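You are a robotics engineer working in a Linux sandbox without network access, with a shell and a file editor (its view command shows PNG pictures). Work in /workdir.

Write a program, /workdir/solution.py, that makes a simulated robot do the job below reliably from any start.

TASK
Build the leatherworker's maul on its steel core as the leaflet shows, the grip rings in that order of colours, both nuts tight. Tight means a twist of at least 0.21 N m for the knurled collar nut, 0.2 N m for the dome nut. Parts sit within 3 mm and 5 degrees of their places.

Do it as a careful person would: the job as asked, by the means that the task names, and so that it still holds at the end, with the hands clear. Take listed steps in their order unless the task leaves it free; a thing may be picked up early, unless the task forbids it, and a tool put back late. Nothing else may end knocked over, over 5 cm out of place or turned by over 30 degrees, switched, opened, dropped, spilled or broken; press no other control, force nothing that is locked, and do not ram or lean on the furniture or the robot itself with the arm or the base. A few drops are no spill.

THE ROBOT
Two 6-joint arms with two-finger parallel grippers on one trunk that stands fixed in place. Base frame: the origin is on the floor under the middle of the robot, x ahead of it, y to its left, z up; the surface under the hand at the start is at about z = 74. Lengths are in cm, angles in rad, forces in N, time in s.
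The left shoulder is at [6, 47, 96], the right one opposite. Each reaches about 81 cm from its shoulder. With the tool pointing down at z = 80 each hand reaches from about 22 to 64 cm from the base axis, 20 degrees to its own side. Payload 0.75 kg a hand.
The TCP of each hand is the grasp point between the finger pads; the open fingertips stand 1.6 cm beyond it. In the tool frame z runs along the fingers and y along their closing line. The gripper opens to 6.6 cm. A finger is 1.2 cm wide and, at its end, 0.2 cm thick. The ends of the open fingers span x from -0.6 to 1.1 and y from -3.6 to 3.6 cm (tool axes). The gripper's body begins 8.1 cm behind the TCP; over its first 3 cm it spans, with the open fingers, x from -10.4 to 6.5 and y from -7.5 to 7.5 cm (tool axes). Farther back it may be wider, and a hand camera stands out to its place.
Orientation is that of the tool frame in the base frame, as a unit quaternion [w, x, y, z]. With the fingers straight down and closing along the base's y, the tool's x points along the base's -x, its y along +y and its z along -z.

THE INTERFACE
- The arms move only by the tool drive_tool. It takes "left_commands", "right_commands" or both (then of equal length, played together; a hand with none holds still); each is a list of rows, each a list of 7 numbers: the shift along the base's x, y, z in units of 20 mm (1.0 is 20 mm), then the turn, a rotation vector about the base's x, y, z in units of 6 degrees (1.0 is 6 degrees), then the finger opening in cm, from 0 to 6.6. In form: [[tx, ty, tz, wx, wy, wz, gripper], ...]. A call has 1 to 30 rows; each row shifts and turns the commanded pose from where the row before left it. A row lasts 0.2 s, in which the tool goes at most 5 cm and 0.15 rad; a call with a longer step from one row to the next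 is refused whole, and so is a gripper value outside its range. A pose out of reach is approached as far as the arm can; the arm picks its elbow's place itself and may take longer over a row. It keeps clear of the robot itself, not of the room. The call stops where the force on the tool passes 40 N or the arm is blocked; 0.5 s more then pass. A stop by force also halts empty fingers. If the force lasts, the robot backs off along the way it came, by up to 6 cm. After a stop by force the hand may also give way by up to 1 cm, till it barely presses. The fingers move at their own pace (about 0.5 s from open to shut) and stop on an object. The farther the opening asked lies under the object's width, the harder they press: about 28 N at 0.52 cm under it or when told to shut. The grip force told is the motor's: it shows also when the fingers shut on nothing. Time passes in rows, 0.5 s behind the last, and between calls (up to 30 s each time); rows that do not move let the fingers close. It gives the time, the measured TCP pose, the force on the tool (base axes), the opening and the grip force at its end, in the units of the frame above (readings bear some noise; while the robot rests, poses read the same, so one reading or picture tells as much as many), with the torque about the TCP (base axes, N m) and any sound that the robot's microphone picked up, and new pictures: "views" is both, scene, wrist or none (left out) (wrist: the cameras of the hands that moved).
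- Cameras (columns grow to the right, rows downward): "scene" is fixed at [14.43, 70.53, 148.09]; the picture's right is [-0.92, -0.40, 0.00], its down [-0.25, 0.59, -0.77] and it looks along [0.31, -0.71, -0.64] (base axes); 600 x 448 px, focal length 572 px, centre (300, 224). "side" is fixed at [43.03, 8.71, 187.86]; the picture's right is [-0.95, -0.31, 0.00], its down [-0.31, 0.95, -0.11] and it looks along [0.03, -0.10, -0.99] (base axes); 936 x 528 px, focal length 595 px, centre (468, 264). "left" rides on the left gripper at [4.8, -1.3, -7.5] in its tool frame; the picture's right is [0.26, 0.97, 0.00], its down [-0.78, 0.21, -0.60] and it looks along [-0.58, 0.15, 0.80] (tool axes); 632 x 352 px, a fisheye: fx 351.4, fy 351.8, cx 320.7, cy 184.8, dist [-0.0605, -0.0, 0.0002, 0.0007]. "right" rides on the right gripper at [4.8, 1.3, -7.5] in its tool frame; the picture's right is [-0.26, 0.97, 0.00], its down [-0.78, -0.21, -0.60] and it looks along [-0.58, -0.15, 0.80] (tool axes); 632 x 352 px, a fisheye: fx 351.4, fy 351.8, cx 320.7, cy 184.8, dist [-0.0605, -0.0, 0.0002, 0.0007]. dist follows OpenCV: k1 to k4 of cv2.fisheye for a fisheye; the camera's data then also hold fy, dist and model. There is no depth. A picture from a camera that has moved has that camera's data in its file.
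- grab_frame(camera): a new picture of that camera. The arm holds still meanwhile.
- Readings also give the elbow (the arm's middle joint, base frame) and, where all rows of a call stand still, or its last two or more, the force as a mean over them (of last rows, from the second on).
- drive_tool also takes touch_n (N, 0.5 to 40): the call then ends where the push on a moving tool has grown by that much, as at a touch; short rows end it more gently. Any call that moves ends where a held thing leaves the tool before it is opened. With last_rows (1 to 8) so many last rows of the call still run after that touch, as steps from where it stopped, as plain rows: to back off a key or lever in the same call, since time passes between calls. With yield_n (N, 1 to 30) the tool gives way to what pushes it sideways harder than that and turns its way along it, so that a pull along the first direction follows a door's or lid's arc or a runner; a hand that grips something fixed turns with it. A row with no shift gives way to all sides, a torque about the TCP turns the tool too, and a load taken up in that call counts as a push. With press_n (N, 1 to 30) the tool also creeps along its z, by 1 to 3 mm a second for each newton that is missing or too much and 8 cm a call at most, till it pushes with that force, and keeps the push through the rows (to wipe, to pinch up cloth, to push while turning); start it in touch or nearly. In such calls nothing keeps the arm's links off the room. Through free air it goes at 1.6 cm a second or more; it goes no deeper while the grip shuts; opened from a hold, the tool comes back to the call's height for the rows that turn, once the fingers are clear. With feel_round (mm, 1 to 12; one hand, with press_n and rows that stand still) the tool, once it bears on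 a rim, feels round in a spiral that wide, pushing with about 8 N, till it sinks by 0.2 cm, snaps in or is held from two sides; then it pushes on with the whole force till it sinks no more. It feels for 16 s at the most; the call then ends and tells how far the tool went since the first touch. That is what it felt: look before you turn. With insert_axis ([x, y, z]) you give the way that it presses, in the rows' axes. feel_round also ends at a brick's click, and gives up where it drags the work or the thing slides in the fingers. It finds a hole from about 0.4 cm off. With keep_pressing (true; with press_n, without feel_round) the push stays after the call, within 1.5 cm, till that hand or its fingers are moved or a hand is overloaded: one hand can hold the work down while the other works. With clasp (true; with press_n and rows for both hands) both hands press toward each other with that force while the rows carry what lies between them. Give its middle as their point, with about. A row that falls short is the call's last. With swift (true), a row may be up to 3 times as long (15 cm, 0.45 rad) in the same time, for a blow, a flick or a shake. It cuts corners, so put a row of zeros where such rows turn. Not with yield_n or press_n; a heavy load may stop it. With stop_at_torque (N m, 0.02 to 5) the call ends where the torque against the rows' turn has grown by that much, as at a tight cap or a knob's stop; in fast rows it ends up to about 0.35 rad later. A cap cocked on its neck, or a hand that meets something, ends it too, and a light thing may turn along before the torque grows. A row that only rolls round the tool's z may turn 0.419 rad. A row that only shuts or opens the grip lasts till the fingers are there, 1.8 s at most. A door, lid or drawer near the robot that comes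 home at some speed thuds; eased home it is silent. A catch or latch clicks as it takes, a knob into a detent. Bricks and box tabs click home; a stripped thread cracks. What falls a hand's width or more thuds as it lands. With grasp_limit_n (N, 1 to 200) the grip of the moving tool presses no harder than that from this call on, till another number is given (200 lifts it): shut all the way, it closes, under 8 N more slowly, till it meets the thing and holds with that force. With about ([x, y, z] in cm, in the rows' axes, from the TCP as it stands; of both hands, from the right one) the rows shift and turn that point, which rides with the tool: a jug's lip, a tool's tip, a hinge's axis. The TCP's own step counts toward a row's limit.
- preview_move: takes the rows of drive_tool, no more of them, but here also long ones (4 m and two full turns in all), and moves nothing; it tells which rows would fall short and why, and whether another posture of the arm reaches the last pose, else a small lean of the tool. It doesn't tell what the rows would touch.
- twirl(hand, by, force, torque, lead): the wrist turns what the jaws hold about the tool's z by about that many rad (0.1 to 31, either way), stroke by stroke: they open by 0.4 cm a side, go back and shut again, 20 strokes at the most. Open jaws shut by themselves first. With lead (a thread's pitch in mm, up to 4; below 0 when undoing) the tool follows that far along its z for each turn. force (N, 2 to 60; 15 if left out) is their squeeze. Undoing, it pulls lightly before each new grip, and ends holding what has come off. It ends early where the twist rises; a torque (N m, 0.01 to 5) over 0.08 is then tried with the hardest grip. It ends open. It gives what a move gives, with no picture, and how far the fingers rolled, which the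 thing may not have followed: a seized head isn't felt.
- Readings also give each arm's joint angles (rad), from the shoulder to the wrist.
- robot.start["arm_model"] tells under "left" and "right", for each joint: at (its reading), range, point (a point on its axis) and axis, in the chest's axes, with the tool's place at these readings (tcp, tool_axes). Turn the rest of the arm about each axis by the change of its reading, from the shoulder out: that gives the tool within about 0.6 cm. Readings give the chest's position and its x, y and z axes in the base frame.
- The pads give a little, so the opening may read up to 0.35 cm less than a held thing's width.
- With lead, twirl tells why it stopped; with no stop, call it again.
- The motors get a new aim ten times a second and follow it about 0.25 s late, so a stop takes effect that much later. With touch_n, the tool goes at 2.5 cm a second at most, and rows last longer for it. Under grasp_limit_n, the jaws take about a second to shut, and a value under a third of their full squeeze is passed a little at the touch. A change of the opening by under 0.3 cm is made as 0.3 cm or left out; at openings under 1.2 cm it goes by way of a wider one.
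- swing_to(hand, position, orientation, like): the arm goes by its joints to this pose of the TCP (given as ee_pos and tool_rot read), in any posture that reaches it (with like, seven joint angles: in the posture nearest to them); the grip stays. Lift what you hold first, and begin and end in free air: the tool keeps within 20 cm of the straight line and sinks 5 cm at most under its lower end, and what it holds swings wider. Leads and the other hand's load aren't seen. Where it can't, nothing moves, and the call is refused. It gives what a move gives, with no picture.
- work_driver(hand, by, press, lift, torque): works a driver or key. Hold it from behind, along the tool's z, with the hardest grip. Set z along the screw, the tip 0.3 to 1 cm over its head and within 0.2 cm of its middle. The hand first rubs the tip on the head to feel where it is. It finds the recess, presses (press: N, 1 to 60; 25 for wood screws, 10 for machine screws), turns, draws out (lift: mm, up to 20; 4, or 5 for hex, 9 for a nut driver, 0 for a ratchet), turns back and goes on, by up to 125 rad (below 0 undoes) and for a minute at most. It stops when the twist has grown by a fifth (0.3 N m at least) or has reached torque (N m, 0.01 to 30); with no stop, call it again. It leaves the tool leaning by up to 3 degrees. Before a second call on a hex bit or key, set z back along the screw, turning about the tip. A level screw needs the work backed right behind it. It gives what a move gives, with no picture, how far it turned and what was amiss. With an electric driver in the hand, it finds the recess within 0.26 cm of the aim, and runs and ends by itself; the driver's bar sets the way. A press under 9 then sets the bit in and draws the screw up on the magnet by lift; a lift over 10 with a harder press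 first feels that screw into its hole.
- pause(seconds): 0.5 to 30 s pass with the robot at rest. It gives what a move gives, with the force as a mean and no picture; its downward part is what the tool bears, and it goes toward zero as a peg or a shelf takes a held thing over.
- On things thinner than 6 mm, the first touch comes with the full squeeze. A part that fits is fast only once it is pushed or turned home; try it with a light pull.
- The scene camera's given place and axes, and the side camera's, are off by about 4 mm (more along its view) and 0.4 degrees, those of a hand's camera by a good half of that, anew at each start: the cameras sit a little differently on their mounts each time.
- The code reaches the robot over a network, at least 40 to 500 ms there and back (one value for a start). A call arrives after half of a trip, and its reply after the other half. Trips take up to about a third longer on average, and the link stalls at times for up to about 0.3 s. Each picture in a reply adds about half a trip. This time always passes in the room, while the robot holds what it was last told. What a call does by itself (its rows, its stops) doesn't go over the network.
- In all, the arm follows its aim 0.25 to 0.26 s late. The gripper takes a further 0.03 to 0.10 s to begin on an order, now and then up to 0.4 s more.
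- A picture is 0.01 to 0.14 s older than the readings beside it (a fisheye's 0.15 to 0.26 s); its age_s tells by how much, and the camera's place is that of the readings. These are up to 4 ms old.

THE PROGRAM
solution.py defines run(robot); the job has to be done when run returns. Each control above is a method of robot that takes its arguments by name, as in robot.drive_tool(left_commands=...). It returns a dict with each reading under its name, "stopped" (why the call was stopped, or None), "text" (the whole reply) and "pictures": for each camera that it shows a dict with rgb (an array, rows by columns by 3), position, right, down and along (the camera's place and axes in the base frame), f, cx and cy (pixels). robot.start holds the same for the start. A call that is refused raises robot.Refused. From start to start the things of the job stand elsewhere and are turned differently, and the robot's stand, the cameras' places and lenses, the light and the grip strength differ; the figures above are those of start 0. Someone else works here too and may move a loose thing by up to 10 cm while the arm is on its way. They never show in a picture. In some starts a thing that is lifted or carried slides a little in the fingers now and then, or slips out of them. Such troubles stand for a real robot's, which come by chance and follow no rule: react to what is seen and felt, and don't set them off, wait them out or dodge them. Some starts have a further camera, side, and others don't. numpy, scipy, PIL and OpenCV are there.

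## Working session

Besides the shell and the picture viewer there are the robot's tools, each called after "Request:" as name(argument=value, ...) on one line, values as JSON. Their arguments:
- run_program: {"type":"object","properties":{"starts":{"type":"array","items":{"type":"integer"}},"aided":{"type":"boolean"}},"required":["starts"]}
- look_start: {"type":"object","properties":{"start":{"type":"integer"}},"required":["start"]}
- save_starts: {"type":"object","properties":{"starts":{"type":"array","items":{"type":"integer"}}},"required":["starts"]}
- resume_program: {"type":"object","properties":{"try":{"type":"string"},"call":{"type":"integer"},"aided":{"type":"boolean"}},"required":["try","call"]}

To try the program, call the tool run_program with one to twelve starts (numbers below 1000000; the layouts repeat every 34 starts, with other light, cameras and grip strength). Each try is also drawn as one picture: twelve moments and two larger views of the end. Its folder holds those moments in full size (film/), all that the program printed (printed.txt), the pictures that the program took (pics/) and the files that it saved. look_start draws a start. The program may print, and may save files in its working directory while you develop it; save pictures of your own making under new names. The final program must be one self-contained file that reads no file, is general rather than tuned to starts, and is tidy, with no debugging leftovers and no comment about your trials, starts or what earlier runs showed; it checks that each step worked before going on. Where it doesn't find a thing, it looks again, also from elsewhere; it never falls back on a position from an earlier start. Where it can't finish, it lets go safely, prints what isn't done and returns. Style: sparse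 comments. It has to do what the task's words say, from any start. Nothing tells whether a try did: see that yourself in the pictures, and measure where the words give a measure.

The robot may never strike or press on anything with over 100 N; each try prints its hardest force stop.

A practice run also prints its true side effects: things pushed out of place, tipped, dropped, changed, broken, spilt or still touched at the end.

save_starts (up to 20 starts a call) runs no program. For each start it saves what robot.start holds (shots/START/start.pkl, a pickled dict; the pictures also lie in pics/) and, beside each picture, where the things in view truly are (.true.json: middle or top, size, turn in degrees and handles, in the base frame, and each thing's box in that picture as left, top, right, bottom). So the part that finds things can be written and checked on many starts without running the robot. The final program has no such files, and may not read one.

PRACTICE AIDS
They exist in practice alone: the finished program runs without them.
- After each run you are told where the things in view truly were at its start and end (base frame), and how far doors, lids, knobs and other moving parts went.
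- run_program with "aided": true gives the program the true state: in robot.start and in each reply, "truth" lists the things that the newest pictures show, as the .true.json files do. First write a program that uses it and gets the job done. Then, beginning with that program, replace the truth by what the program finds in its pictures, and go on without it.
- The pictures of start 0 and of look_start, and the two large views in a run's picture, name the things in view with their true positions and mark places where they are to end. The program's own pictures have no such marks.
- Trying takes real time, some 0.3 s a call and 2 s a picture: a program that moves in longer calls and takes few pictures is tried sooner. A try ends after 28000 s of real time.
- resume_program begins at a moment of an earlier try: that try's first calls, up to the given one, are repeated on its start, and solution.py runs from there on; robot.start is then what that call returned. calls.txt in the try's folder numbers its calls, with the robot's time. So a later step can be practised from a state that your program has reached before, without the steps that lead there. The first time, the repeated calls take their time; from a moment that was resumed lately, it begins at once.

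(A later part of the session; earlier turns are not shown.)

Request:
resume_program(try="009_start12", call=802, aided=true)

```text
start 12: the program ran to its end; ended at 1817 s after 172 calls; force stops 0; side effects: none; picture: runs/014_start12/film.png
truly, at the start (base frame, cm): maul head middle [55.8, -1.6, 78.5], turned -5.0 degrees; head plate middle [43.8, -0.9, 75.6], turned 123.0 degrees; leather grip ring middle [35.2, -33.9, 74.5], turned 50.0 degrees; leather grip ring middle [40.0, 13.8, 75.7], turned 121.0 degrees; leather grip ring middle [52.8, -43.2, 75.7], turned -81.0 degrees; leather grip ring middle [53.9, 6.4, 75.7], turned 162.0 degrees; leather grip ring middle [40.0, 5.5, 75.7], turned 81.0 degrees; leather grip ring middle [38.5, -18.2, 75.5], turned -83.0 degrees; leather grip ring middle [57.6, 12.2, 75.7], turned -24.0 degrees; leather grip ring middle [44.6, -18.0, 75.7], turned 98.0 degrees; leather grip ring middle [56.8, 22.3, 75.7], turned -81.0 degrees; brass pommel middle [64.6, -39.7, 75.6], turned 133.0 degrees; knurled collar nut middle [44.6, -9.0, 75.9], turned -18.0 degrees; dome nut middle [48.5, -30.0, 76.2], turned 176.0 degrees; maul core middle [51.0, -13.5, 86.0], turned -90.0 degrees; maul board middle [53.0, -13.5, 74.9], turned -90.0 degrees
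truly, at the end (base frame, cm): maul head middle [51.1, -13.5, 79.5], turned -40.0 degrees; head plate middle [51.1, -13.5, 83.2], turned -154.0 degrees; leather grip ring middle [51.1, -13.5, 85.5], turned 51.0 degrees; leather grip ring middle [51.1, -13.5, 93.2], turned 56.0 degrees; leather grip ring middle [51.1, -13.5, 89.9], turned -54.0 degrees; leather grip ring middle [51.1, -13.5, 88.8], turned 153.0 degrees; leather grip ring middle [51.1, -13.5, 87.7], turned 35.0 degrees; leather grip ring middle [51.1, -13.5, 91.0], turned 115.0 degrees; leather grip ring middle [51.1, -13.5, 92.1], turned -82.0 degrees; leather grip ring middle [51.1, -13.5, 86.6], turned 157.0 degrees; leather grip ring middle [51.1, -13.5, 94.3], turned -126.0 degrees; brass pommel middle [51.1, -13.5, 95.3], turned 117.0 degrees; knurled collar nut middle [51.0, -13.5, 84.3], turned -59.0 degrees; dome nut middle [51.0, -13.5, 96.8], turned 158.0 degrees; maul core middle [51.0, -13.5, 86.0], turned -92.0 degrees; maul board middle [53.0, -13.5, 74.9], turned -90.0 degrees
truly, parts that move: brown mailer right inner wall turns from 90 (shut) to 0 (open) degrees: 0 at the start, 0 to 0 on the way, 0 at the end
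```

```bash
cd /workdir; cat runs/014_start12/log.txt | grep -v "^      T\|^   \[" | cut -c1-230
```

```text
Thu Dec 31 02:42:02 2026
core [ 50.92 -13.41  96.8 ]
(0.0, 0.0)
loosen
   22 72 1.7 grip 24.8 dt 6.7 torque -0.12 nut,pommel (5.0, 5.0) []
   22 72 1.7 grip 25.1 dt 6.6 torque -0.17 nut,pommel (34.0, 11.0) []
limit 6
   72 22 7 grip 6.2 dt 2.1 torque 0.04 nut,pommel (33.0, 11.0) []
limit 11
   72 22 7 grip 9.7 dt 2.4 torque 0.17 nut,pommel (28.0, 10.0) []
   72 22 7 grip 10.0 dt 2.1 torque 0.15 nut,pommel (26.0, 9.0) []
limit 17
   72 22 7 grip 15.4 dt 2.2 torque 0.12 nut,pommel (19.0, 8.0) []
   72 22 7 grip 16.1 dt 2.3 torque 0.19 nut,pommel (16.0, 6.0) []
limit 200
   72 22 7 grip 25.4 dt 2.1 torque 0.24 nut,pommel (8.0, 5.0) []
   72 22 7 grip 25.1 dt 2.5 torque 0.19 nut,pommel (6.0, 3.0) []
loosen
   22 72 1.7 grip 24.8 dt 6.6 torque -0.14 nut,pommel (34.0, 10.0) []
weak creep
   72 22 7 grip 12.0 dt 2.2 torque 0.08 nut,pommel (23.0, 9.0) []
   72 22 7 grip 12.0 dt 2.1 torque 0.09 nut,pommel (21.0, 8.0) []
   72 22 7 grip 12.1 dt 2.1 torque 0.11 nut,pommel (20.0, 6.0) []
   72 22 0.85 grip 12.3 dt 13.2 torque 0.13 nut,pommel (14.0, 1.0) []
   72 22 0.85 grip 12.1 dt 13.3 torque 0.14 nut,pommel (11.0, -2.0) []
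   72 22 0.85 grip 11.9 dt 13.2 torque 0.17 nut,pommel (9.0, -4.0) []
   72 22 0.85 grip 12.1 dt 13.3 torque 0.12 nut,pommel (7.0, -6.0) []
   72 22 0.85 grip 12.6 dt 13.1 torque 0.13 nut,pommel (5.0, -8.0) []
   72 22 0.85 grip 12.3 dt 13.1 torque 0.2 nut,pommel (4.0, -9.0) []
   72 22 0.85 grip 12.2 dt 13.7 torque 0.1 nut,pommel (3.0, -10.0) []
full
   72 22 7 grip 25.5 dt 2.3 torque 0.14 nut,pommel (2.0, -11.0) []
   72 22 7 grip 25.0 dt 2.1 torque 0.14 nut,pommel (1.0, -11.0) []
   72 22 0.85 grip 24.9 dt 13.2 torque 0.17 nut,pommel (-2.0, -15.0) []
   72 22 0.85 grip 25.0 dt 13.0 torque 0.17 nut,pommel (-6.0, -19.0) []
   72 22 0.85 grip 25.1 dt 13.1 torque 0.23 nut,pommel (-9.0, -21.0) []
Thu Dec 31 03:09:11 2026
```

```bash
cd /workdir; grep -v "stock\|^   \[\|^  File\|~~~\|^    \S\|Traceback\|sink" runs/009_start0/log.txt | sed -n '10,75p' | cut -c1-200; grep "stock True" runs/009_start0/log.txt | grep -i "plate\|head\|dome" | cut -c1-150
```

```text
core [50.79 -3.38 75.2 ] [-0.16  0.05 -0.  ] 71.5 [array([-0.11, -0.17, -0.06]), array([ 0.27,  0.04, -0.13])]
fetch head [61.17  9.47 78.5 ] [-0.  0.  1.] left False 3.72 39.6
      T [47.68 16.76 88.59] [('ring', [42.9, 16.1, 75.7], 0, -43.0), ('plate', [52.8, 9.4, 75.6], 0, 115.0)]
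locate head left [-0.11  0.05 -0.  ] 0.47 [1.]
fetch head [61.06  9.52 78.5 ] [0. 0. 1.] left False 3.72 98.6
 at None [-0.23  0.17 -0.38] [ 1.7 -1.6  0.8] 30.0 [-0.6   1.01  0.86  0.04  0.78 -0.08]
<run_path>.Mishap: the fingers don't get round the head

      T [23.89 39.93 99.88] [('ring', [39.4, 27.6, 75.7], 0, -46.0), ('ring', [46.7, 29.4, 75.7], 0, -125.0)]
      T [ 39.96  41.99 101.  ] [('ring', [46.7, 29.4, 75.7], 0, -125.0), ('ring', [39.4, 27.6, 75.7], 0, -46.0)]
      T [ 51.86  40.02 101.09] [('duster', [54.5, 48.6, 75.9], None, None), ('ring', [56.9, 31.8, 75.7], 0, 120.0)]
      T [ 37.86  21.97 102.28] [('ring', [39.4, 27.6, 75.7], 0, -46.0), ('ring', [42.9, 16.1, 75.7], 0, -43.0)]
      T [ 32.96   6.92 101.14] [('core', [51.0, -3.5, 86.0], 0, -90.0), ('ring', [32.3, 13.4, 74.5], 0, 107.0)]
      T [23.96 18.04 98.11] [('ring', [32.3, 13.4, 74.5], 0, 107.0), ('ring', [39.4, 27.6, 75.7], 0, -46.0)]
      T [29.97 14.03 92.04] [('ring', [32.3, 13.4, 74.5], 0, 107.0), ('ring', [42.9, 16.1, 75.7], 0, -43.0)]
      T [31.03 32.93 90.06] [('ring', [39.4, 27.6, 75.7], 0, -46.0), ('ring', [46.7, 29.4, 75.7], 0, -125.0)]
      T [ 23.92 -39.92 100.  ] [('nut', [47.1, -26.5, 75.9], 0, 38.0), ('pommel', [38.5, -17.1, 75.3], 39, -30.0)]
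      T [ 40.08 -41.89 101.05] [('nut', [47.1, -26.5, 75.9], 0, 38.0), ('pommel', [38.5, -17.1, 75.3], 39, -30.0)]
      T [ 51.96 -39.93 101.08] [('nut', [47.1, -26.5, 75.9], 0, 38.0), ('nut', [71.2, -34.2, 75.0], 180, -18.0)]
      T [ 37.99 -22.09 102.27] [('pommel', [38.5, -17.1, 75.3], 39, -30.0), ('core', [51.0, -3.5, 86.0], 0, -90.0)]
      T [ 32.86  -6.88 100.88] [('core', [51.0, -3.5, 86.0], 0, -90.0), ('ring', [42.4, -5.4, 75.7], 0, -6.0)]
      T [ 24.04 -18.02  97.98] [('pommel', [38.5, -17.1, 75.3], 39, -30.0), ('ring', [42.4, -5.4, 75.7], 0, -6.0)]
      T [ 30.05 -13.96  92.07] [('pommel', [38.5, -17.1, 75.3], 39, -30.0), ('ring', [42.4, -5.4, 75.7], 0, -6.0)]
      T [ 30.99 -32.99  90.04] [('nut', [47.1, -26.5, 75.9], 0, 38.0), ('pommel', [38.5, -17.1, 75.3], 39, -30.0)]
fetch head [61.15  9.44 78.5 ] [-0. -0.  1.] left False 3.72 148.2
      T [47.47 16.99 88.86] [('ring', [42.9, 16.1, 75.7], 0, -43.0), ('plate', [52.8, 9.4, 75.6], 0, 115.0)]
locate head left [-0.08  0.08 -0.  ] 0.46 [1.]
fetch head [61.07  9.52 78.5 ] [0. 0. 1.] left False 3.72 190.8
 at None [-0.07  0.03 -0.04] [ 1.8 -1.   1.6] 30.0 [-0.6   1.    0.87  0.04  0.76 -0.08]
 width 5.48 [-0.09  0.01 -0.09] 28.2
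      T [60.83  9.75 83.57] [('head', [61.1, 9.5, 81.3], 0, -110.0), ('plate', [52.8, 9.4, 75.6], 0, 115.0)]
 held [ 0.15  0.05 -0.22] [ 0.27  0.21 -0.16] 0.65 [0.69] 5.48 1
      T [33.01  2.89 82.78] [('head', [33.4, 2.7, 80.3], 1, -131.0), ('ring', [43.4, 0.8, 75.7], 0, 146.0)]
 held [ 0.04  0.01 -0.03] [-0.05  0.43  0.03] 0.59 [0.69] 5.48 1
 put [33.    2.62 77.3 ] None [-0.    0.09  0.01] [ 0.9 -0.5  4.5]
fetch head [33.    2.62 77.3 ] [0. 0. 1.] right True 1.64 186.9
      T [ 30.53 -12.42  87.55] [('pommel', [38.5, -17.1, 75.3], 39, -30.0), ('ring', [42.4, -5.4, 75.7], 0, -6.0)]
locate head right [ 0.09 -0.04 -0.  ] 0.46 [1.]
fetch head [33.09  2.58 77.3 ] [0. 0. 1.] right True 1.64 222.0
 at None [ 0.07 -0.02  0.03] [-1.5 -1.9  1.7] 60.0 [ 1.05  0.68  1.95  0.09 -0.53 -0.03]
 width 5.51 [0.09 0.01 0.03] 28.3
      T [32.61  1.74 82.31] [('head', [33.3, 2.4, 80.3], 0, -132.0), ('ring', [43.4, 0.8, 75.7], 0, 146.0)]
 held [ 0.04 -0.03 -0.08] [-0.19  1.03  0.33] 0.49 [0.57] 5.51 1
<run_path>.Mishap: the right arm was stopped: stopped in row 6 (right hand): the held thing left the tool; the commanded pose is now the measured one

      T [24.07 39.91 99.83] [('ring', [39.4, 27.6, 75.7], 0, -46.0), ('ring', [46.7, 29.4, 75.7], 0, -125.0)]
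      T [ 40.09  41.87 100.81] [('ring', [46.7, 29.4, 75.7], 0, -125.0), ('ring', [39.4, 27.6, 75.7], 0, -46.0)]
      T [ 52.22  39.88 101.  ] [('duster', [54.5, 48.6, 75.9], None, None), ('ring', [56.9, 31.8, 75.7], 0, 120.0)]
      T [ 38.06  21.93 102.  ] [('ring', [39.4, 27.6, 75.7], 0, -46.0), ('ring', [42.9, 16.1, 75.7], 0, -43.0)]
      T [ 32.93   6.88 100.95] [('head', [32.6, 0.1, 76.8], 90, -90.0), ('core', [51.0, -3.5, 86.0], 0, -90.0)]
      T [24.18 17.96 97.79] [('ring', [32.3, 13.4, 74.5], 0, 107.0), ('ring', [39.4, 27.6, 75.7], 0, -46.0)]
      T [29.98 14.05 91.92] [('ring', [32.3, 13.4, 74.5], 0, 107.0), ('head', [32.6, 0.1, 76.8], 90, -90.0)]
      T [30.91 32.96 89.92] [('ring', [39.4, 27.6, 75.7], 0, -46.0), ('ring', [46.7, 29.4, 75.7], 0, -125.0)]
      T [ 23.87 -40.08 100.2 ] [('nut', [47.1, -26.5, 75.9], 0, 38.0), ('pommel', [38.5, -17.1, 75.3], 39, -30.0)]
      T [ 39.97 -42.16 101.03] [('nut', [47.1, -26.5, 75.9], 0, 38.0), ('pommel', [38.5, -17.1, 75.3], 39, -30.0)]
      T [ 52.02 -40.11 101.25] [('nut', [47.1, -26.5, 75.9], 0, 38.0), ('nut', [71.2, -34.2, 75.0], 180, -18.0)]
      T [ 37.93 -22.27 102.2 ] [('pommel', [38.5, -17.1, 75.3], 39, -30.0), ('core', [51.0, -3.5, 86.0], 0, -90.0)]
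      T [ 33.08  -7.1  101.06] [('core', [51.0, -3.5, 86.0], 0, -90.0), ('head', [32.6, 0.1, 76.8], 90, -90.0)]
      T [ 23.9  -17.88  98.11] [('pommel', [38.5, -17.1, 75.3], 39, -30.0), ('head', [32.6, 0.1, 76.8], 90, -90.0)]
      T [ 30.08 -14.18  92.11] [('pommel', [38.5, -17.1, 75.3], 39, -30.0), ('head', [32.6, 0.1, 76.8], 90, -90.0)]
      T [ 31.05 -33.14  89.95] [('nut', [47.1, -26.5, 75.9], 0, 38.0), ('pommel', [38.5, -17.1, 75.3], 39, -30.0)]
fetch head [32.41  0.17 76.85] [ 1.    0.01 -0.01] right True 3.35 296.1
      T [28.58  1.31 95.02] [('head', [32.6, 0.1, 76.8], 90, -90.0), ('ring', [32.3, 13.4, 74.5], 0, 107.0)]
      T [25.16 -9.77 90.86] [('head', [32.6, 0.1, 76.8], 90, -90.0), ('pommel', [38.5, -17.1, 75.3], 39, -30.0)]
identify head right [32.45  0.19 76.81] [1. 0. 0.] [0.77 0.54] [(array([-0.,  0.,  1.]), np.float64(0.11)), (array([1., 0., 0.]), np.float64(0.65)), (array([1., 0., 0.]), np.float64(0.65))]
fetch head [32.45  0.19 76.81] [1. 0. 0.] right True 3.43 314.6
  stock True plate [52.57  9.55 75.6 ] [ 0. -0.  1.] 0.61
  stock True head [61.17  9.47 78.5 ] [-0.  0.  1.] 0.52
  stock True dome nut [ 70.78 -34.14  75.28] [-0.92 -0.4  -0.01] 0.49
  stock True plate [52.56  9.5  75.6 ] [ 0. -0.  1.] 0.61
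  stock True head [61.15  9.44 78.5 ] [-0. -0.  1.] 0.53
  stock True dome nut [ 70.83 -33.85  75.29] [-0.7   0.71  0.03] 0.46
  stock True head [32.41  0.17 76.85] [ 1.    0.01 -0.01] 0.68
  stock True plate [52.57  9.51 75.59] [ 0. -0.  1.] 0.61
  stock True dome nut [ 70.87 -33.98  75.05] [ 0. -0. -1.] 0.46
  stock True dome nut [ 70.96 -35.39  75.3 ] [-0.93  0.38  0.  ] 0.42
  stock True plate [ 69.78 -31.72  74.48] [0.23 0.05 0.97] 0.41
  stock True dome nut [ 70.99 -35.37  75.29] [-0.92  0.39  0.01] 0.44
  stock True plate [ 69.77 -31.71  74.54] [0.23 0.04 0.97] 0.4
```

View /workdir/runs/009_start0/film.png

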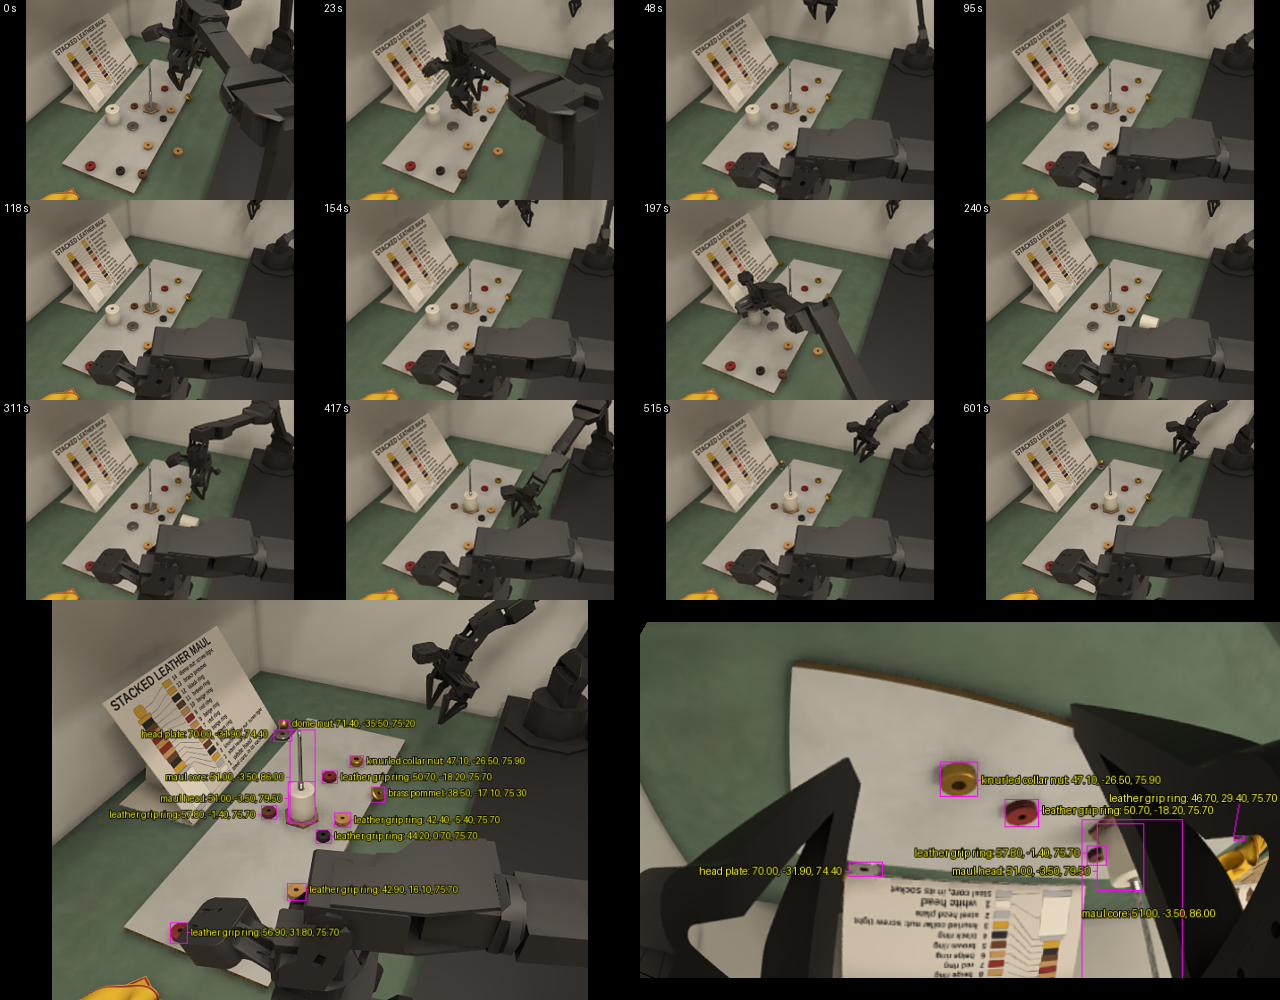

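```bash
cd /workdir; awk '/fetch plate/{c=1} c' runs/009_start0/log.txt | grep -v "stock\|^   \[\|^  File\|~~~\|^    \S\|Traceback\|sink" | awk '/Mishap/{m=1} !(m && /^      T/)' | cut -c1-200 | head -30; for s in 3 16 31 4 2; do echo == $s; grep -B3 "Mishap:" runs/009_start$s/log.txt | grep -v "^  File\|~~~\|^    \S\|Traceback\|^--" | cut -c1-200; done
```

```text
fetch plate [52.57  9.51 75.59] [ 0. -0.  1.] left False 3.62 269.3
      T [50.78 10.53 81.97] [('plate', [52.8, 9.4, 75.6], 0, 115.0), ('ring', [42.9, 16.1, 75.7], 0, -43.0)]
locate plate left [-0.01  0.1   0.  ] 0.33 [1.]
      T [52.53 13.26 81.21] [('plate', [52.8, 9.4, 75.6], 0, 115.0), ('ring', [42.9, 16.1, 75.7], 0, -43.0)]
identify plate left [52.59  9.61 75.57] [0.01 0.01 1.  ] [0.32 0.56] [(array([0., 0., 1.]), np.float64(0.43)), (array([ 0., -1., -0.]), np.float64(0.12)), (array([-0.4, -0.9, -0. ]), np.float64(0.06))
      T [48.97  8.24 81.21] [('plate', [52.8, 9.4, 75.6], 0, 115.0), ('ring', [44.2, 0.7, 75.7], 0, 149.0)]
identify plate left [52.58  9.58 75.53] [0.   0.01 1.  ] [0.29 0.52 0.45] [(array([0., 0., 1.]), np.float64(0.35)), (array([-0.9, -0.4,  0. ]), np.float64(0.08)), (array([ 0., -1., -0.]), np.float64(0
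fetch plate [52.58  9.58 75.53] [0.   0.01 1.  ] left False 3.84 384.7
 at None [-0.02  0.02 -0.04] [ 1.8 -1.3  1.6] 15.0 [-0.66  0.94  1.06 -0.04  0.88  0.08]
 width 4.51 [ 0.01  0.02 -0.13] 27.3
      T [52.65  9.42 80.41] [('plate', [52.7, 9.4, 79.0], 0, 115.0), ('ring', [42.9, 16.1, 75.7], 0, -43.0)]
 held [-0.05  0.08  0.15] [-0.59 -0.06  0.16] 0.28 [0.86] 4.48 6
      T [33.04  2.44 79.45] [('plate', [33.2, 2.5, 77.9], 1, 95.0), ('ring', [44.2, 0.7, 75.7], 0, 149.0)]
 held [ 0.07  0.01 -0.03] [ 0.05 -0.18 -0.01] 0.39 [0.85] 4.48 1
 put [33.    2.62 74.4 ] None [-0.04  0.06 -0.02] [0.2 0.4 1.7]
fetch plate [33.    2.62 74.4 ] [0. 0. 1.] right True 2.0 369.8
      T [29.77  0.6  80.01] [('plate', [33.1, 2.5, 74.4], 0, 94.0), ('ring', [32.3, 13.4, 74.5], 0, 107.0)]
locate plate right [ 0.03  0.01 -0.  ] 0.39 [1.]
      T [32.6   0.38 80.79] [('plate', [33.1, 2.5, 74.4], 0, 94.0), ('ring', [42.4, -5.4, 75.7], 0, -6.0)]
identify plate right [33.02  2.64 74.41] [ 0.02 -0.02  1.  ] [0.38 0.41] [(array([ 0., -0.,  1.]), np.float64(0.38)), (array([-0.9, -0.4,  0. ]), np.float64(0.08)), (array([-0.7, -0.7,  0. ]), np.floa
      T [32.43  2.86 81.3 ] [('plate', [33.1, 2.5, 74.4], 0, 94.0), ('ring', [32.3, 13.4, 74.5], 0, 107.0)]
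identify plate right [33.04  2.66 74.38] [ 0.02 -0.02  1.  ] [0.35 0.42 0.24] [(array([ 0., -0.,  1.]), np.float64(0.32)), (array([-0.9, -0.4, -0. ]), np.float64(0.07)), (array([-0.7, -0.7,  0. ]), np
fetch plate [33.04  2.66 74.38] [ 0.02 -0.02  1.  ] right True 2.23 423.9
 at None [-0.04  0.01 -0.07] [-1.3 -6.5  1.8] 45.0 [ 1.3   0.99  1.19 -0.83  1.08  1.97]
 width 4.48 [-0.02  0.04 -0.05] 27.9
      T [32.64  2.76 79.39] [('plate', [33.2, 2.5, 77.8], 0, 94.0), ('ring', [32.3, 13.4, 74.5], 0, 107.0)]
 held [ 0.24 -0.25 -0.05] [-3.49 31.28  3.49] 0.35 [0.68] 4.48 6
      T [ 50.04  -4.62 100.45] [('plate', [50.5, -3.3, 99.2], 37, -179.0), ('core', [51.0, -3.5, 86.0], 0, -90.0)]
 held [ 0.66  0.18 -0.04] [  2.7  -27.07  -1.49] 0.35 [0.93] 4.48 6
      T [49.6  -4.19 99.89] [('core', [51.0, -3.5, 86.0], 0, -90.0), ('head', [51.0, -3.5, 79.5], 180, -63.0)]
== 3
<run_path>.Mishap: the head has slipped out
<run_path>.Mishap: the collar nut isn't where it was
<run_path>.Mishap: a place is out of the right arm's reach
== 16
<run_path>.Mishap: the plate isn't seen in its place
<run_path>.Mishap: no plate is found
<run_path>.Mishap: no plate is found
<run_path>.Mishap: no plate is found
<run_path>.Mishap: no plate is found
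== 31
== 4
<run_path>.Mishap: the plate isn't where it was
== 2
<run_path>.Mishap: the plate isn't seen in its place
<run_path>.Mishap: no plate is found
<run_path>.Mishap: no plate is found
<run_path>.Mishap: no plate is found
<run_path>.Mishap: no plate is found
```

```bash
cd /workdir; for s in 3 16 2; do echo == $s; grep -B7 "^MISHAP" runs/009_start$s/log.txt | grep -v "^  File\|~~~\|^    \S\|^--\|stock" | cut -c1-200 | head -24; done
```

```text
== 3
      T [40.66 -7.43 88.68] [('core', [51.0, -13.5, 86.0], 0, -90.0), ('nut', [42.7, -14.5, 76.2], 0, 152.0)]
locate head right [0.08 0.08 0.  ] 0.59 [1.]
   [5]
fetch head [55.87 -4.57 78.5 ] [ 0. -0.  1.] right True 2.54 91.5
 at None [-0.01  0.03 -0.02] [0.2 1.2 1.9] 60.0 [ 0.91  0.99  1.19 -1.38  0.77  1.99]
 width 5.54 [-0.    0.01 -0.04] 33.0
      T [54.71 -4.73 83.7 ] [('head', [55.5, -4.8, 78.5], 0, 18.0), ('core', [51.0, -13.5, 86.0], 0, -90.0)]
MISHAP Traceback (most recent call last):
      T [42.23 -5.27 80.5 ] [('nut', [44.4, -0.4, 75.9], 0, -51.0), ('nut', [42.7, -14.5, 76.2], 0, 152.0)]
locate collar nut right [0. 0. 0.] 0.0 [1.]
   [24]
      T [45.1  -5.75 82.6 ] [('nut', [44.4, -0.4, 75.9], 0, -51.0), ('plate', [51.0, -13.5, 83.2], 0, 118.0)]
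identify collar nut right [46.39 -7.06 76.8 ] [ 1. -0.  0.] [0.   0.02] [(array([ 1., -0.,  0.]), np.float64(0.01)), (array([ 0., -0.,  1.]), np.float64(0.0))]
   [25]
   [26]
MISHAP Traceback (most recent call last):
  sink [ 0.2  -0.07 -0.31] [-5.1  -0.32  2.9 ]
  sink [ 0.2  -0.06 -0.31] [-1.96 -0.29  6.5 ]
  sink [ 0.23 -0.05 -0.31] [-6.2   0.38  7.3 ]
      T [ 51.32 -13.44  98.61] [('nut', [51.0, -13.5, 97.6], 0, 168.0), ('pommel', [51.0, -13.5, 95.3], 0, 151.0)]
   [166]
 held [-0.22  0.07  0.  ] [ -0.07 -12.26  -0.86] 0.31 [0.71] 2.54 4
 in [ 0.37  0.01 -0.22] [-5.2 -3.4  7.3]
MISHAP Traceback (most recent call last):
== 16
      T [50.67 -3.57 85.17] [('core', [51.0, -3.5, 86.0], 0, -90.0), ('plate', [50.9, -3.5, 83.5], 1, 134.0)]
   [25]
 held [-0.06  0.03  0.02] [-0.2  -0.37  0.21] 0.5 [0.9] 4.48 1
 down [-0.03  0.04  0.05] [-4.  -3.4  1.3]
      T [47.23 -6.12 86.18] [('core', [51.0, -3.5, 86.0], 0, -90.0), ('plate', [51.0, -3.5, 83.2], 0, 134.0)]
   [26]
 foot plate 7.6 [-0.09  0.03  0.05] 0.15 [1.]
MISHAP Traceback (most recent call last):
MISHAP Traceback (most recent call last):
MISHAP Traceback (most recent call last):
MISHAP Traceback (most recent call last):
== 2
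      T [50.46 -3.59 85.39] [('core', [51.0, -3.5, 86.0], 0, -90.0), ('plate', [51.0, -3.5, 83.9], 0, 82.0)]
   [21]
 held [ 0.    0.01 -0.01] [ 0.12 -0.21 -0.12] 0.52 [0.88] 4.5 1
 down [-0.02 -0.02  0.05] [1.7 1.7 0.7]
      T [46.79 -6.15 86.06] [('core', [51.0, -3.5, 86.0], 0, -90.0), ('plate', [50.9, -3.5, 83.2], 0, 82.0)]
   [22]
 foot plate 7.6 [-0.2   0.01 -0.01] 0.18 [1.]
MISHAP Traceback (most recent call last):
MISHAP Traceback (most recent call last):
MISHAP Traceback (most recent call last):
MISHAP Traceback (most recent call last):
```

```bash
cd /workdir; ls; wc -l src/*.py; cat src/kin.py src/arm.py
```

```text
__pycache__
pics
runs
shots
solution.py
src
start0
tmp
  216 src/arm.py
  414 src/job.py
  109 src/kin.py
  294 src/plan.py
  258 src/vis.py
  296 src/world.py
 1587 total
import numpy as np
import cv2
from scipy.spatial import ConvexHull
from scipy.spatial.transform import Rotation

UP = np.array([0.0, 0.0, 1.0])
OPEN = 6.6


def unit(v):
    v = np.asarray(v, float)
    return v / max(np.linalg.norm(v), 1e-12)


def rot(v):
    return cv2.Rodrigues(np.asarray(v, float))[0]


def rotvec(R):
    return Rotation.from_matrix(R).as_rotvec()


def rz(a):
    c, s = np.cos(a), np.sin(a)
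    return np.array([[c, -s, 0], [s, c, 0], [0, 0, 1.0]])


def ry(a):
    c, s = np.cos(a), np.sin(a)
    return np.array([[c, 0, s], [0, 1.0, 0], [-s, 0, c]])


def tool(yaw, tilt):
    """Tool axes with a level closing line, the fingers leaning by tilt toward the heading yaw."""
    return rz(yaw) @ ry(np.pi - tilt)


def wrap(a):
    return (a + np.pi) % (2 * np.pi) - np.pi


UPPER, ELBOW_OFFSET, FOREARM, HAND = 30.0, 6.0, 30.0, 20.0
LOW = np.array([-3.05, -1.81, 0.035, -3.05, -1.83, -3.05])
HIGH = np.array([3.05, 1.22, 3.10, 3.05, 2.19, 3.05])


def fk(shoulder, q):
    """TCP and tool axes; q is in the right arm's sense of turning."""
    A = rz(q[0]) @ ry(q[1])
    B = A @ ry(q[2])
    R = B @ rz(q[3]) @ ry(q[4]) @ rz(q[5])
    return shoulder + A @ [ELBOW_OFFSET, 0, UPPER] + B[:, 2] * FOREARM + R[:, 2] * HAND, R


def ik(shoulder, p, R, near=None):
    w = p - R[:, 2] * HAND - shoulder
    r, d, a = np.hypot(w[0], w[1]), np.linalg.norm(w), np.hypot(UPPER, ELBOW_OFFSET)
    c = (d * d - a * a - FOREARM ** 2) / (2 * a * FOREARM)
    if abs(c) >= 1:
        return None
    bend, crook = np.arccos(c), np.arctan2(ELBOW_OFFSET, UPPER)
    q0 = np.arctan2(w[1], w[0])
    q1 = np.arctan2(r, w[2]) - np.arctan2(FOREARM * np.sin(bend), a + FOREARM * c) - crook
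    q2 = bend + crook
    M = (rz(q0) @ ry(q1 + q2)).T @ R
    q4 = np.arccos(np.clip(M[2, 2], -1, 1))
    q3, q5 = np.arctan2(M[1, 2], M[0, 2]), np.arctan2(M[2, 1], -M[2, 0])
    both = [np.array([q0, q1, q2, q3, q4, q5]),
            np.array([q0, q1, q2, wrap(q3 + np.pi), -q4, wrap(q5 + np.pi)])]
    return min(both, key=lambda q: abs(q[3] - (0 if near is None else near[3])))


class Cam:
    def __init__(self, pic, R=None, c=None):
        self.pic = pic
        self.R = np.c_[pic["right"], pic["down"], pic["along"]] if R is None else R
        if R is None:
            u, _, vt = np.linalg.svd(self.R)
            self.R = u @ vt
        self.c = np.array(pic["position"], float) if c is None else c
        self.k = pic["dist"] if pic.get("model") == "fisheye" else None
        self.f = np.array([pic["f"], pic.get("fy", pic["f"])])
        self.o = np.array([pic["cx"], pic["cy"]])

    def bent(self, t):
        t2 = t * t
        return t * (1 + t2 * (self.k[0] + t2 * (self.k[1] + t2 * (self.k[2] + t2 * self.k[3]))))

    def project(self, P):
        q = (np.asarray(P, float) - self.c) @ self.R
        if self.k is None:
            return self.o + self.f * q[..., :2] / np.maximum(q[..., 2:], 1e-3)
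        r = np.maximum(np.hypot(q[..., 0], q[..., 1]), 1e-9)
        return self.o + self.f * q[..., :2] * (self.bent(np.arctan2(r, q[..., 2])) / r)[..., None]

    def ray(self, uv):
        m = (np.asarray(uv, float) - self.o) / self.f
        r = np.maximum(np.linalg.norm(m, axis=-1, keepdims=True), 1e-9)
        if self.k is None:
            t = np.arctan(r)
        else:
            t = r.copy()
            for _ in range(6):
                t += r - self.bent(t)
        return np.concatenate([m / r * np.sin(t), np.cos(t)], axis=-1) @ self.R.T

    def on_level(self, uv, z):
        d = self.ray(uv)
        return self.c + d * ((z - self.c[2]) / d[..., 2:])


class Trouble(Exception):
    """Something that ends the job."""


class Mishap(Trouble):
    """Something that another attempt may mend."""


def jacobian(q):
    """Joint axes and, for each, the TCP's motion per radian."""
    A = rz(q[0]) @ ry(q[1])
    B = A @ ry(q[2])
    C = B @ rz(q[3]) @ ry(q[4])
    elbow = A @ [ELBOW_OFFSET, 0, UPPER]
    wrist = elbow + B[:, 2] * FOREARM
    axes = np.array([UP, A[:, 1], A[:, 1], B[:, 2], C[:, 1], C[:, 2]])
    points = np.array([0 * UP, 0 * UP, elbow, wrist, wrist, wrist])
    return np.vstack([np.cross(axes, wrist + C[:, 2] * HAND - points).T, axes.T])


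def gravity(q, load):
    """Rough weight torque on the shoulder and the elbow, N m."""
    upper = ELBOW_OFFSET * np.cos(q[1]) + UPPER * np.sin(q[1])
    fore = FOREARM * np.sin(q[1] + q[2])
    hand = (ry(q[1] + q[2]) @ rz(q[3]) @ ry(q[4]))[0, 2]
    elbow = 0.75 * fore / 2 + 0.85 * (fore + 9 * hand) + load * (fore + HAND * hand)
    return 0.0981 * np.array([0, elbow + (2.1 + load) * upper, elbow, 0, 0, 0])


TOUCH, BEARING = 18, 7
PACE = np.array([0.1, 0.1, 0.12, 0.25, 0.2, 0.25])


class Arm:
    """One arm, driven in joint space against its dead bands.

    calib holds what the pictures tell of its errors: joint offsets, base shift, hand shift, camera turn.
    The servo model (dead band of each joint, band and sag per N m, place of the commanded pose) is a Kalman filter.
    """

    def __init__(self, robot, name):
        self.robot, self.name = robot, name
        self.side = 1 if name == "left" else -1
        self.signs = np.array([-self.side, 1, 1, -self.side, 1, -self.side])
        self.shoulder = np.round(robot.start["chest position"], 1) + robot.start["arm_model"][name]["point"][1]
        self.calib = Block(np.zeros(15), [0.02] * 3 + [0.05] * 3 + [0.6] * 6 + [0.005] * 3)
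        self.pad_shift, self.load, self.grip, self.held, self.white = np.zeros(3), 0.0, OPEN, None, WHITE
        self.read(robot.start)
        self.aim = self.read_pose
        self.q_aim, self.heading = self.q.copy(), np.zeros(6)
        self.servo = np.array([3, 10, 8, 4, 4.5, 3.5, 1.4, 3.4, 2.4]) * 1e-3
        self.cov = np.diag(np.r_[[0.8] * 3, [0.02] * 3, np.array([1.5, 3, 3, 1.5, 1.5, 2, 0.5, 0.7, 0.7]) * 1e-3] ** 2)

    def read(self, reply):
        w, x, y, z = reply[self.name + "_tool_rot"]
        self.read_pose = np.array(reply[self.name + "_ee_pos"]), Rotation.from_quat([x, y, z, w]).as_matrix()
        self.q = np.delete(reply[self.name + "_joint angles"], 2) * self.signs
        self.width, self.force = reply[self.name + "_width"], np.array(reply[self.name + "_force"])
        self.torque = np.array(reply[self.name + "_wrist_torque"])
        self.reply = reply

    def correction(self, q, calib):
        """The turn and shift that take what is read to ride on the hand to where it truly is."""
        p0, R0 = fk(self.shoulder, q)
        p1, R1 = fk(self.shoulder + calib[6:9], q + calib[:6])
        turn = R1 @ R0.T
        return turn, p1 + R1 @ calib[9:12] - turn @ p0

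    def pose(self):
        turn, shift = self.correction(self.q, self.calib.x)
        R = turn @ self.read_pose[1]
        return turn @ self.read_pose[0] + shift + R @ self.pad_shift, R

    def forward(self, q):
        p, R = fk(self.shoulder + self.calib.x[6:9], q + self.calib.x[:6])
        return p + R @ (self.calib.x[9:12] + self.pad_shift), R

    def solve(self, p, R, near=None):
        q = ik(self.shoulder + self.calib.x[6:9], p - R @ (self.calib.x[9:12] + self.pad_shift), R, near)
        if q is None:
            return None
        q = q - self.calib.x[:6]
        return q if (q > LOW).all() and (q < HIGH).all() else None

    def lag_terms(self, q, heading):
        g = gravity(q, self.load)
        terms = np.zeros((6, 9))
        terms[:, :6] = -np.diag(heading)
        terms[1, 6], terms[1, 7], terms[2, 8] = -heading[1] * abs(g[1]), g[1], g[2]
        return terms

    def lead(self, q, heading):
        """The joint command that brings the joints to q when they last moved that way."""
        return q - self.lag_terms(q, heading) @ self.servo

    def learn(self, moved):
        J = jacobian(self.q_aim)
        J[3:] = self.aim[1].T @ J[3:]
        terms = self.lag_terms(self.q, self.heading)
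        error = self.q - self.q_aim - terms @ self.servo
        self.cov += np.diag(np.r_[[0.01] * 3, [2e-4] * 3, [5e-5] * 9] ** 2)
        if not moved.any():
            return
        H = np.c_[np.linalg.pinv(J, 1e-4), terms][moved]
        S = H @ self.cov @ H.T + np.eye(moved.sum()) * 0.003 ** 2
        error = error[moved]
        S *= max(1, error @ np.linalg.solve(S, error) / (4 * moved.sum()))
        gain = self.cov @ H.T @ np.linalg.inv(S)
        self.cov -= gain @ H @ self.cov
        x = gain @ error
        self.servo += x[6:]
        self.set_aim(self.aim[0] + x[:3], self.aim[1] @ rot(x[3:6]))

    def set_aim(self, p, R):
        q = ik(self.shoulder, p, R, self.q_aim)
        self.aim, self.q_aim = (p, R), self.q_aim if q is None else q

    def send(self, commands, free=True, still=1, **options):
        """Play joint commands as rows. Gives why the call stopped, or None."""
        rows, (p, R), q = [], self.aim, self.q_aim
        for q in commands:
            (p0, R0), (p, R) = (p, R), fk(self.shoulder, q)
            shift, turn = p - p0, rotvec(R @ R0.T)
            count = int(max(np.linalg.norm(shift) / 4.5, np.linalg.norm(turn) / 0.145) / (1 + 2 * ("swift" in options))) + 1
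            rows += [[*(shift / 2 / count), *(np.degrees(turn) / 6 / count), self.grip]] * count
        rows += [[0] * 6 + [self.grip]] * still
        before = self.q
        for k in range(0, len(rows), 30):
            part = [[float(v) for v in row] for row in rows[k:k + 30]]
            self.read(self.robot.drive_tool(**{self.name + "_commands": part}, **options))
            if self.reply["stopped"]:
                self.q_aim = self.q
                self.set_aim(*self.read_pose)
                self.cov[:6], self.cov[:, :6] = 0, 0
                self.cov[:6, :6] = np.diag([0.5] * 3 + [0.015] * 3) ** 2
                return self.reply["stopped"]
        self.aim, self.q_aim = (p, R), q
        if free:
            self.learn(self.driven & (abs(self.q - before) > 0.004))
        return None

    def follow(self, path, pace=1.0, **options):
        """Go through these joint positions, leading each joint by its dead band."""
        commands, q, run = [], self.q, np.zeros(6)
        for goal in path:
            distance = np.linalg.norm(fk(0, goal)[0] - fk(0, q)[0])
            count = int(max(abs((goal - q) / PACE).max(), distance / 3.5) / pace) + 1
            step = (goal - q) / count
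            for k in range(count):
                heading = np.where(abs(step) > 3e-4, np.sign(step), self.heading)
                run = np.where(heading == self.heading, run, 0) + abs(step)
                self.heading = heading
                commands.append(self.lead(q + step * (k + 1), heading))
            q = goal
        self.driven = run > 0.012
        return self.send(commands, **options)

    def nudge(self, dq, **options):
        """Turn the joints by a little; those asked for next to nothing stay stuck where they are."""
        active = abs(dq) > 5e-4
        self.heading = np.where(active, np.sign(dq), self.heading)
        onward, anew = self.q_aim + dq, self.lead(self.q + dq, 0.75 * self.heading)
        goal = np.where((onward - anew) * self.heading > 0, onward, anew)
        self.driven = active
        return self.send([np.where(active, goal, self.q_aim)], **options)

    def settle(self, p, R, tolerance=(0.1, 0.1, 0.1), angle=0.02, tries=8, **options):
        """Creep up on a pose until it is met within the tolerances."""
        scale = np.r_[tolerance, [angle] * 3]
        for k in range(tries + 1):
            at, axes = self.pose()
            error = np.r_[p - at, rotvec(R @ axes.T)] / scale
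            if max(np.linalg.norm(error[:2]), abs(error[2]), np.linalg.norm(error[3:])) < 1:
                return True
            if k == tries or options and self.force[2] > BEARING:
                break
            J = jacobian(self.q) / scale[:, None]
            cost = np.diag([150, 250, 200, 40, 40, 40]) * 0.5
            dq = np.linalg.lstsq(np.vstack([J, cost]), np.r_[error, np.zeros(6)], rcond=None)[0]
            if self.nudge(dq, **options):
                break
        return False

    def set_grip(self, width, **options):
        self.grip = float(np.clip(width, 0, OPEN))
        return self.send([], free=False, **options)

    def camera(self, told, q, calib):
        turn, shift = self.correction(q, calib)
        return turn @ told.R @ rot(calib[12:]), turn @ told.c + shift

    def find_pads(self, views):
        """The fingertips' true place before the camera, from their corners in pictures of the open hand."""
        light, cam = np.exp(np.max([v.light for v in views], 0)), views[-1].cam
        p, R = self.pose()
        corners = p + ([0.9, 0, 1.42] + np.outer([-0.5, 0.5], [0, self.width, 0])) @ R.T
        steps, seen = np.arange(-48, 48, 0.25), []
        for corner, uv in zip(corners, cam.project(corners)):
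            down, inward = cam.project(corner + 0.1 * np.array([R[:, 0], unit(corners.mean(0) - corner)])) - uv
            patch = uv + np.stack(np.meshgrid(steps, steps), -1)
            shade = sample(light, patch)
            dark = shade < np.percentile(shade, 4) + 0.2
            label = cv2.connectedComponents(dark.astype(np.uint8))[1]
            finger = patch[label == np.bincount(label[dark]).argmax()]
            ahead = finger @ unit(unit(down) + 0.5 * unit(inward))
            seen.append(finger[ahead > ahead.max() - 0.5].mean(0))
        shift = np.zeros(3)
        for _ in range(3):
            A = slopes(cam, np.repeat(corners + shift, 2, 0), np.tile(np.eye(2), (2, 1)))
            miss = (seen - cam.project(corners + shift)).ravel()
            shift += np.linalg.lstsq(A, miss, rcond=None)[0]
        found = abs(miss).max() < 6 and np.linalg.norm(shift) < 1.8
        self.pad_shift = self.pad_shift + found * shift @ R
        return found
```

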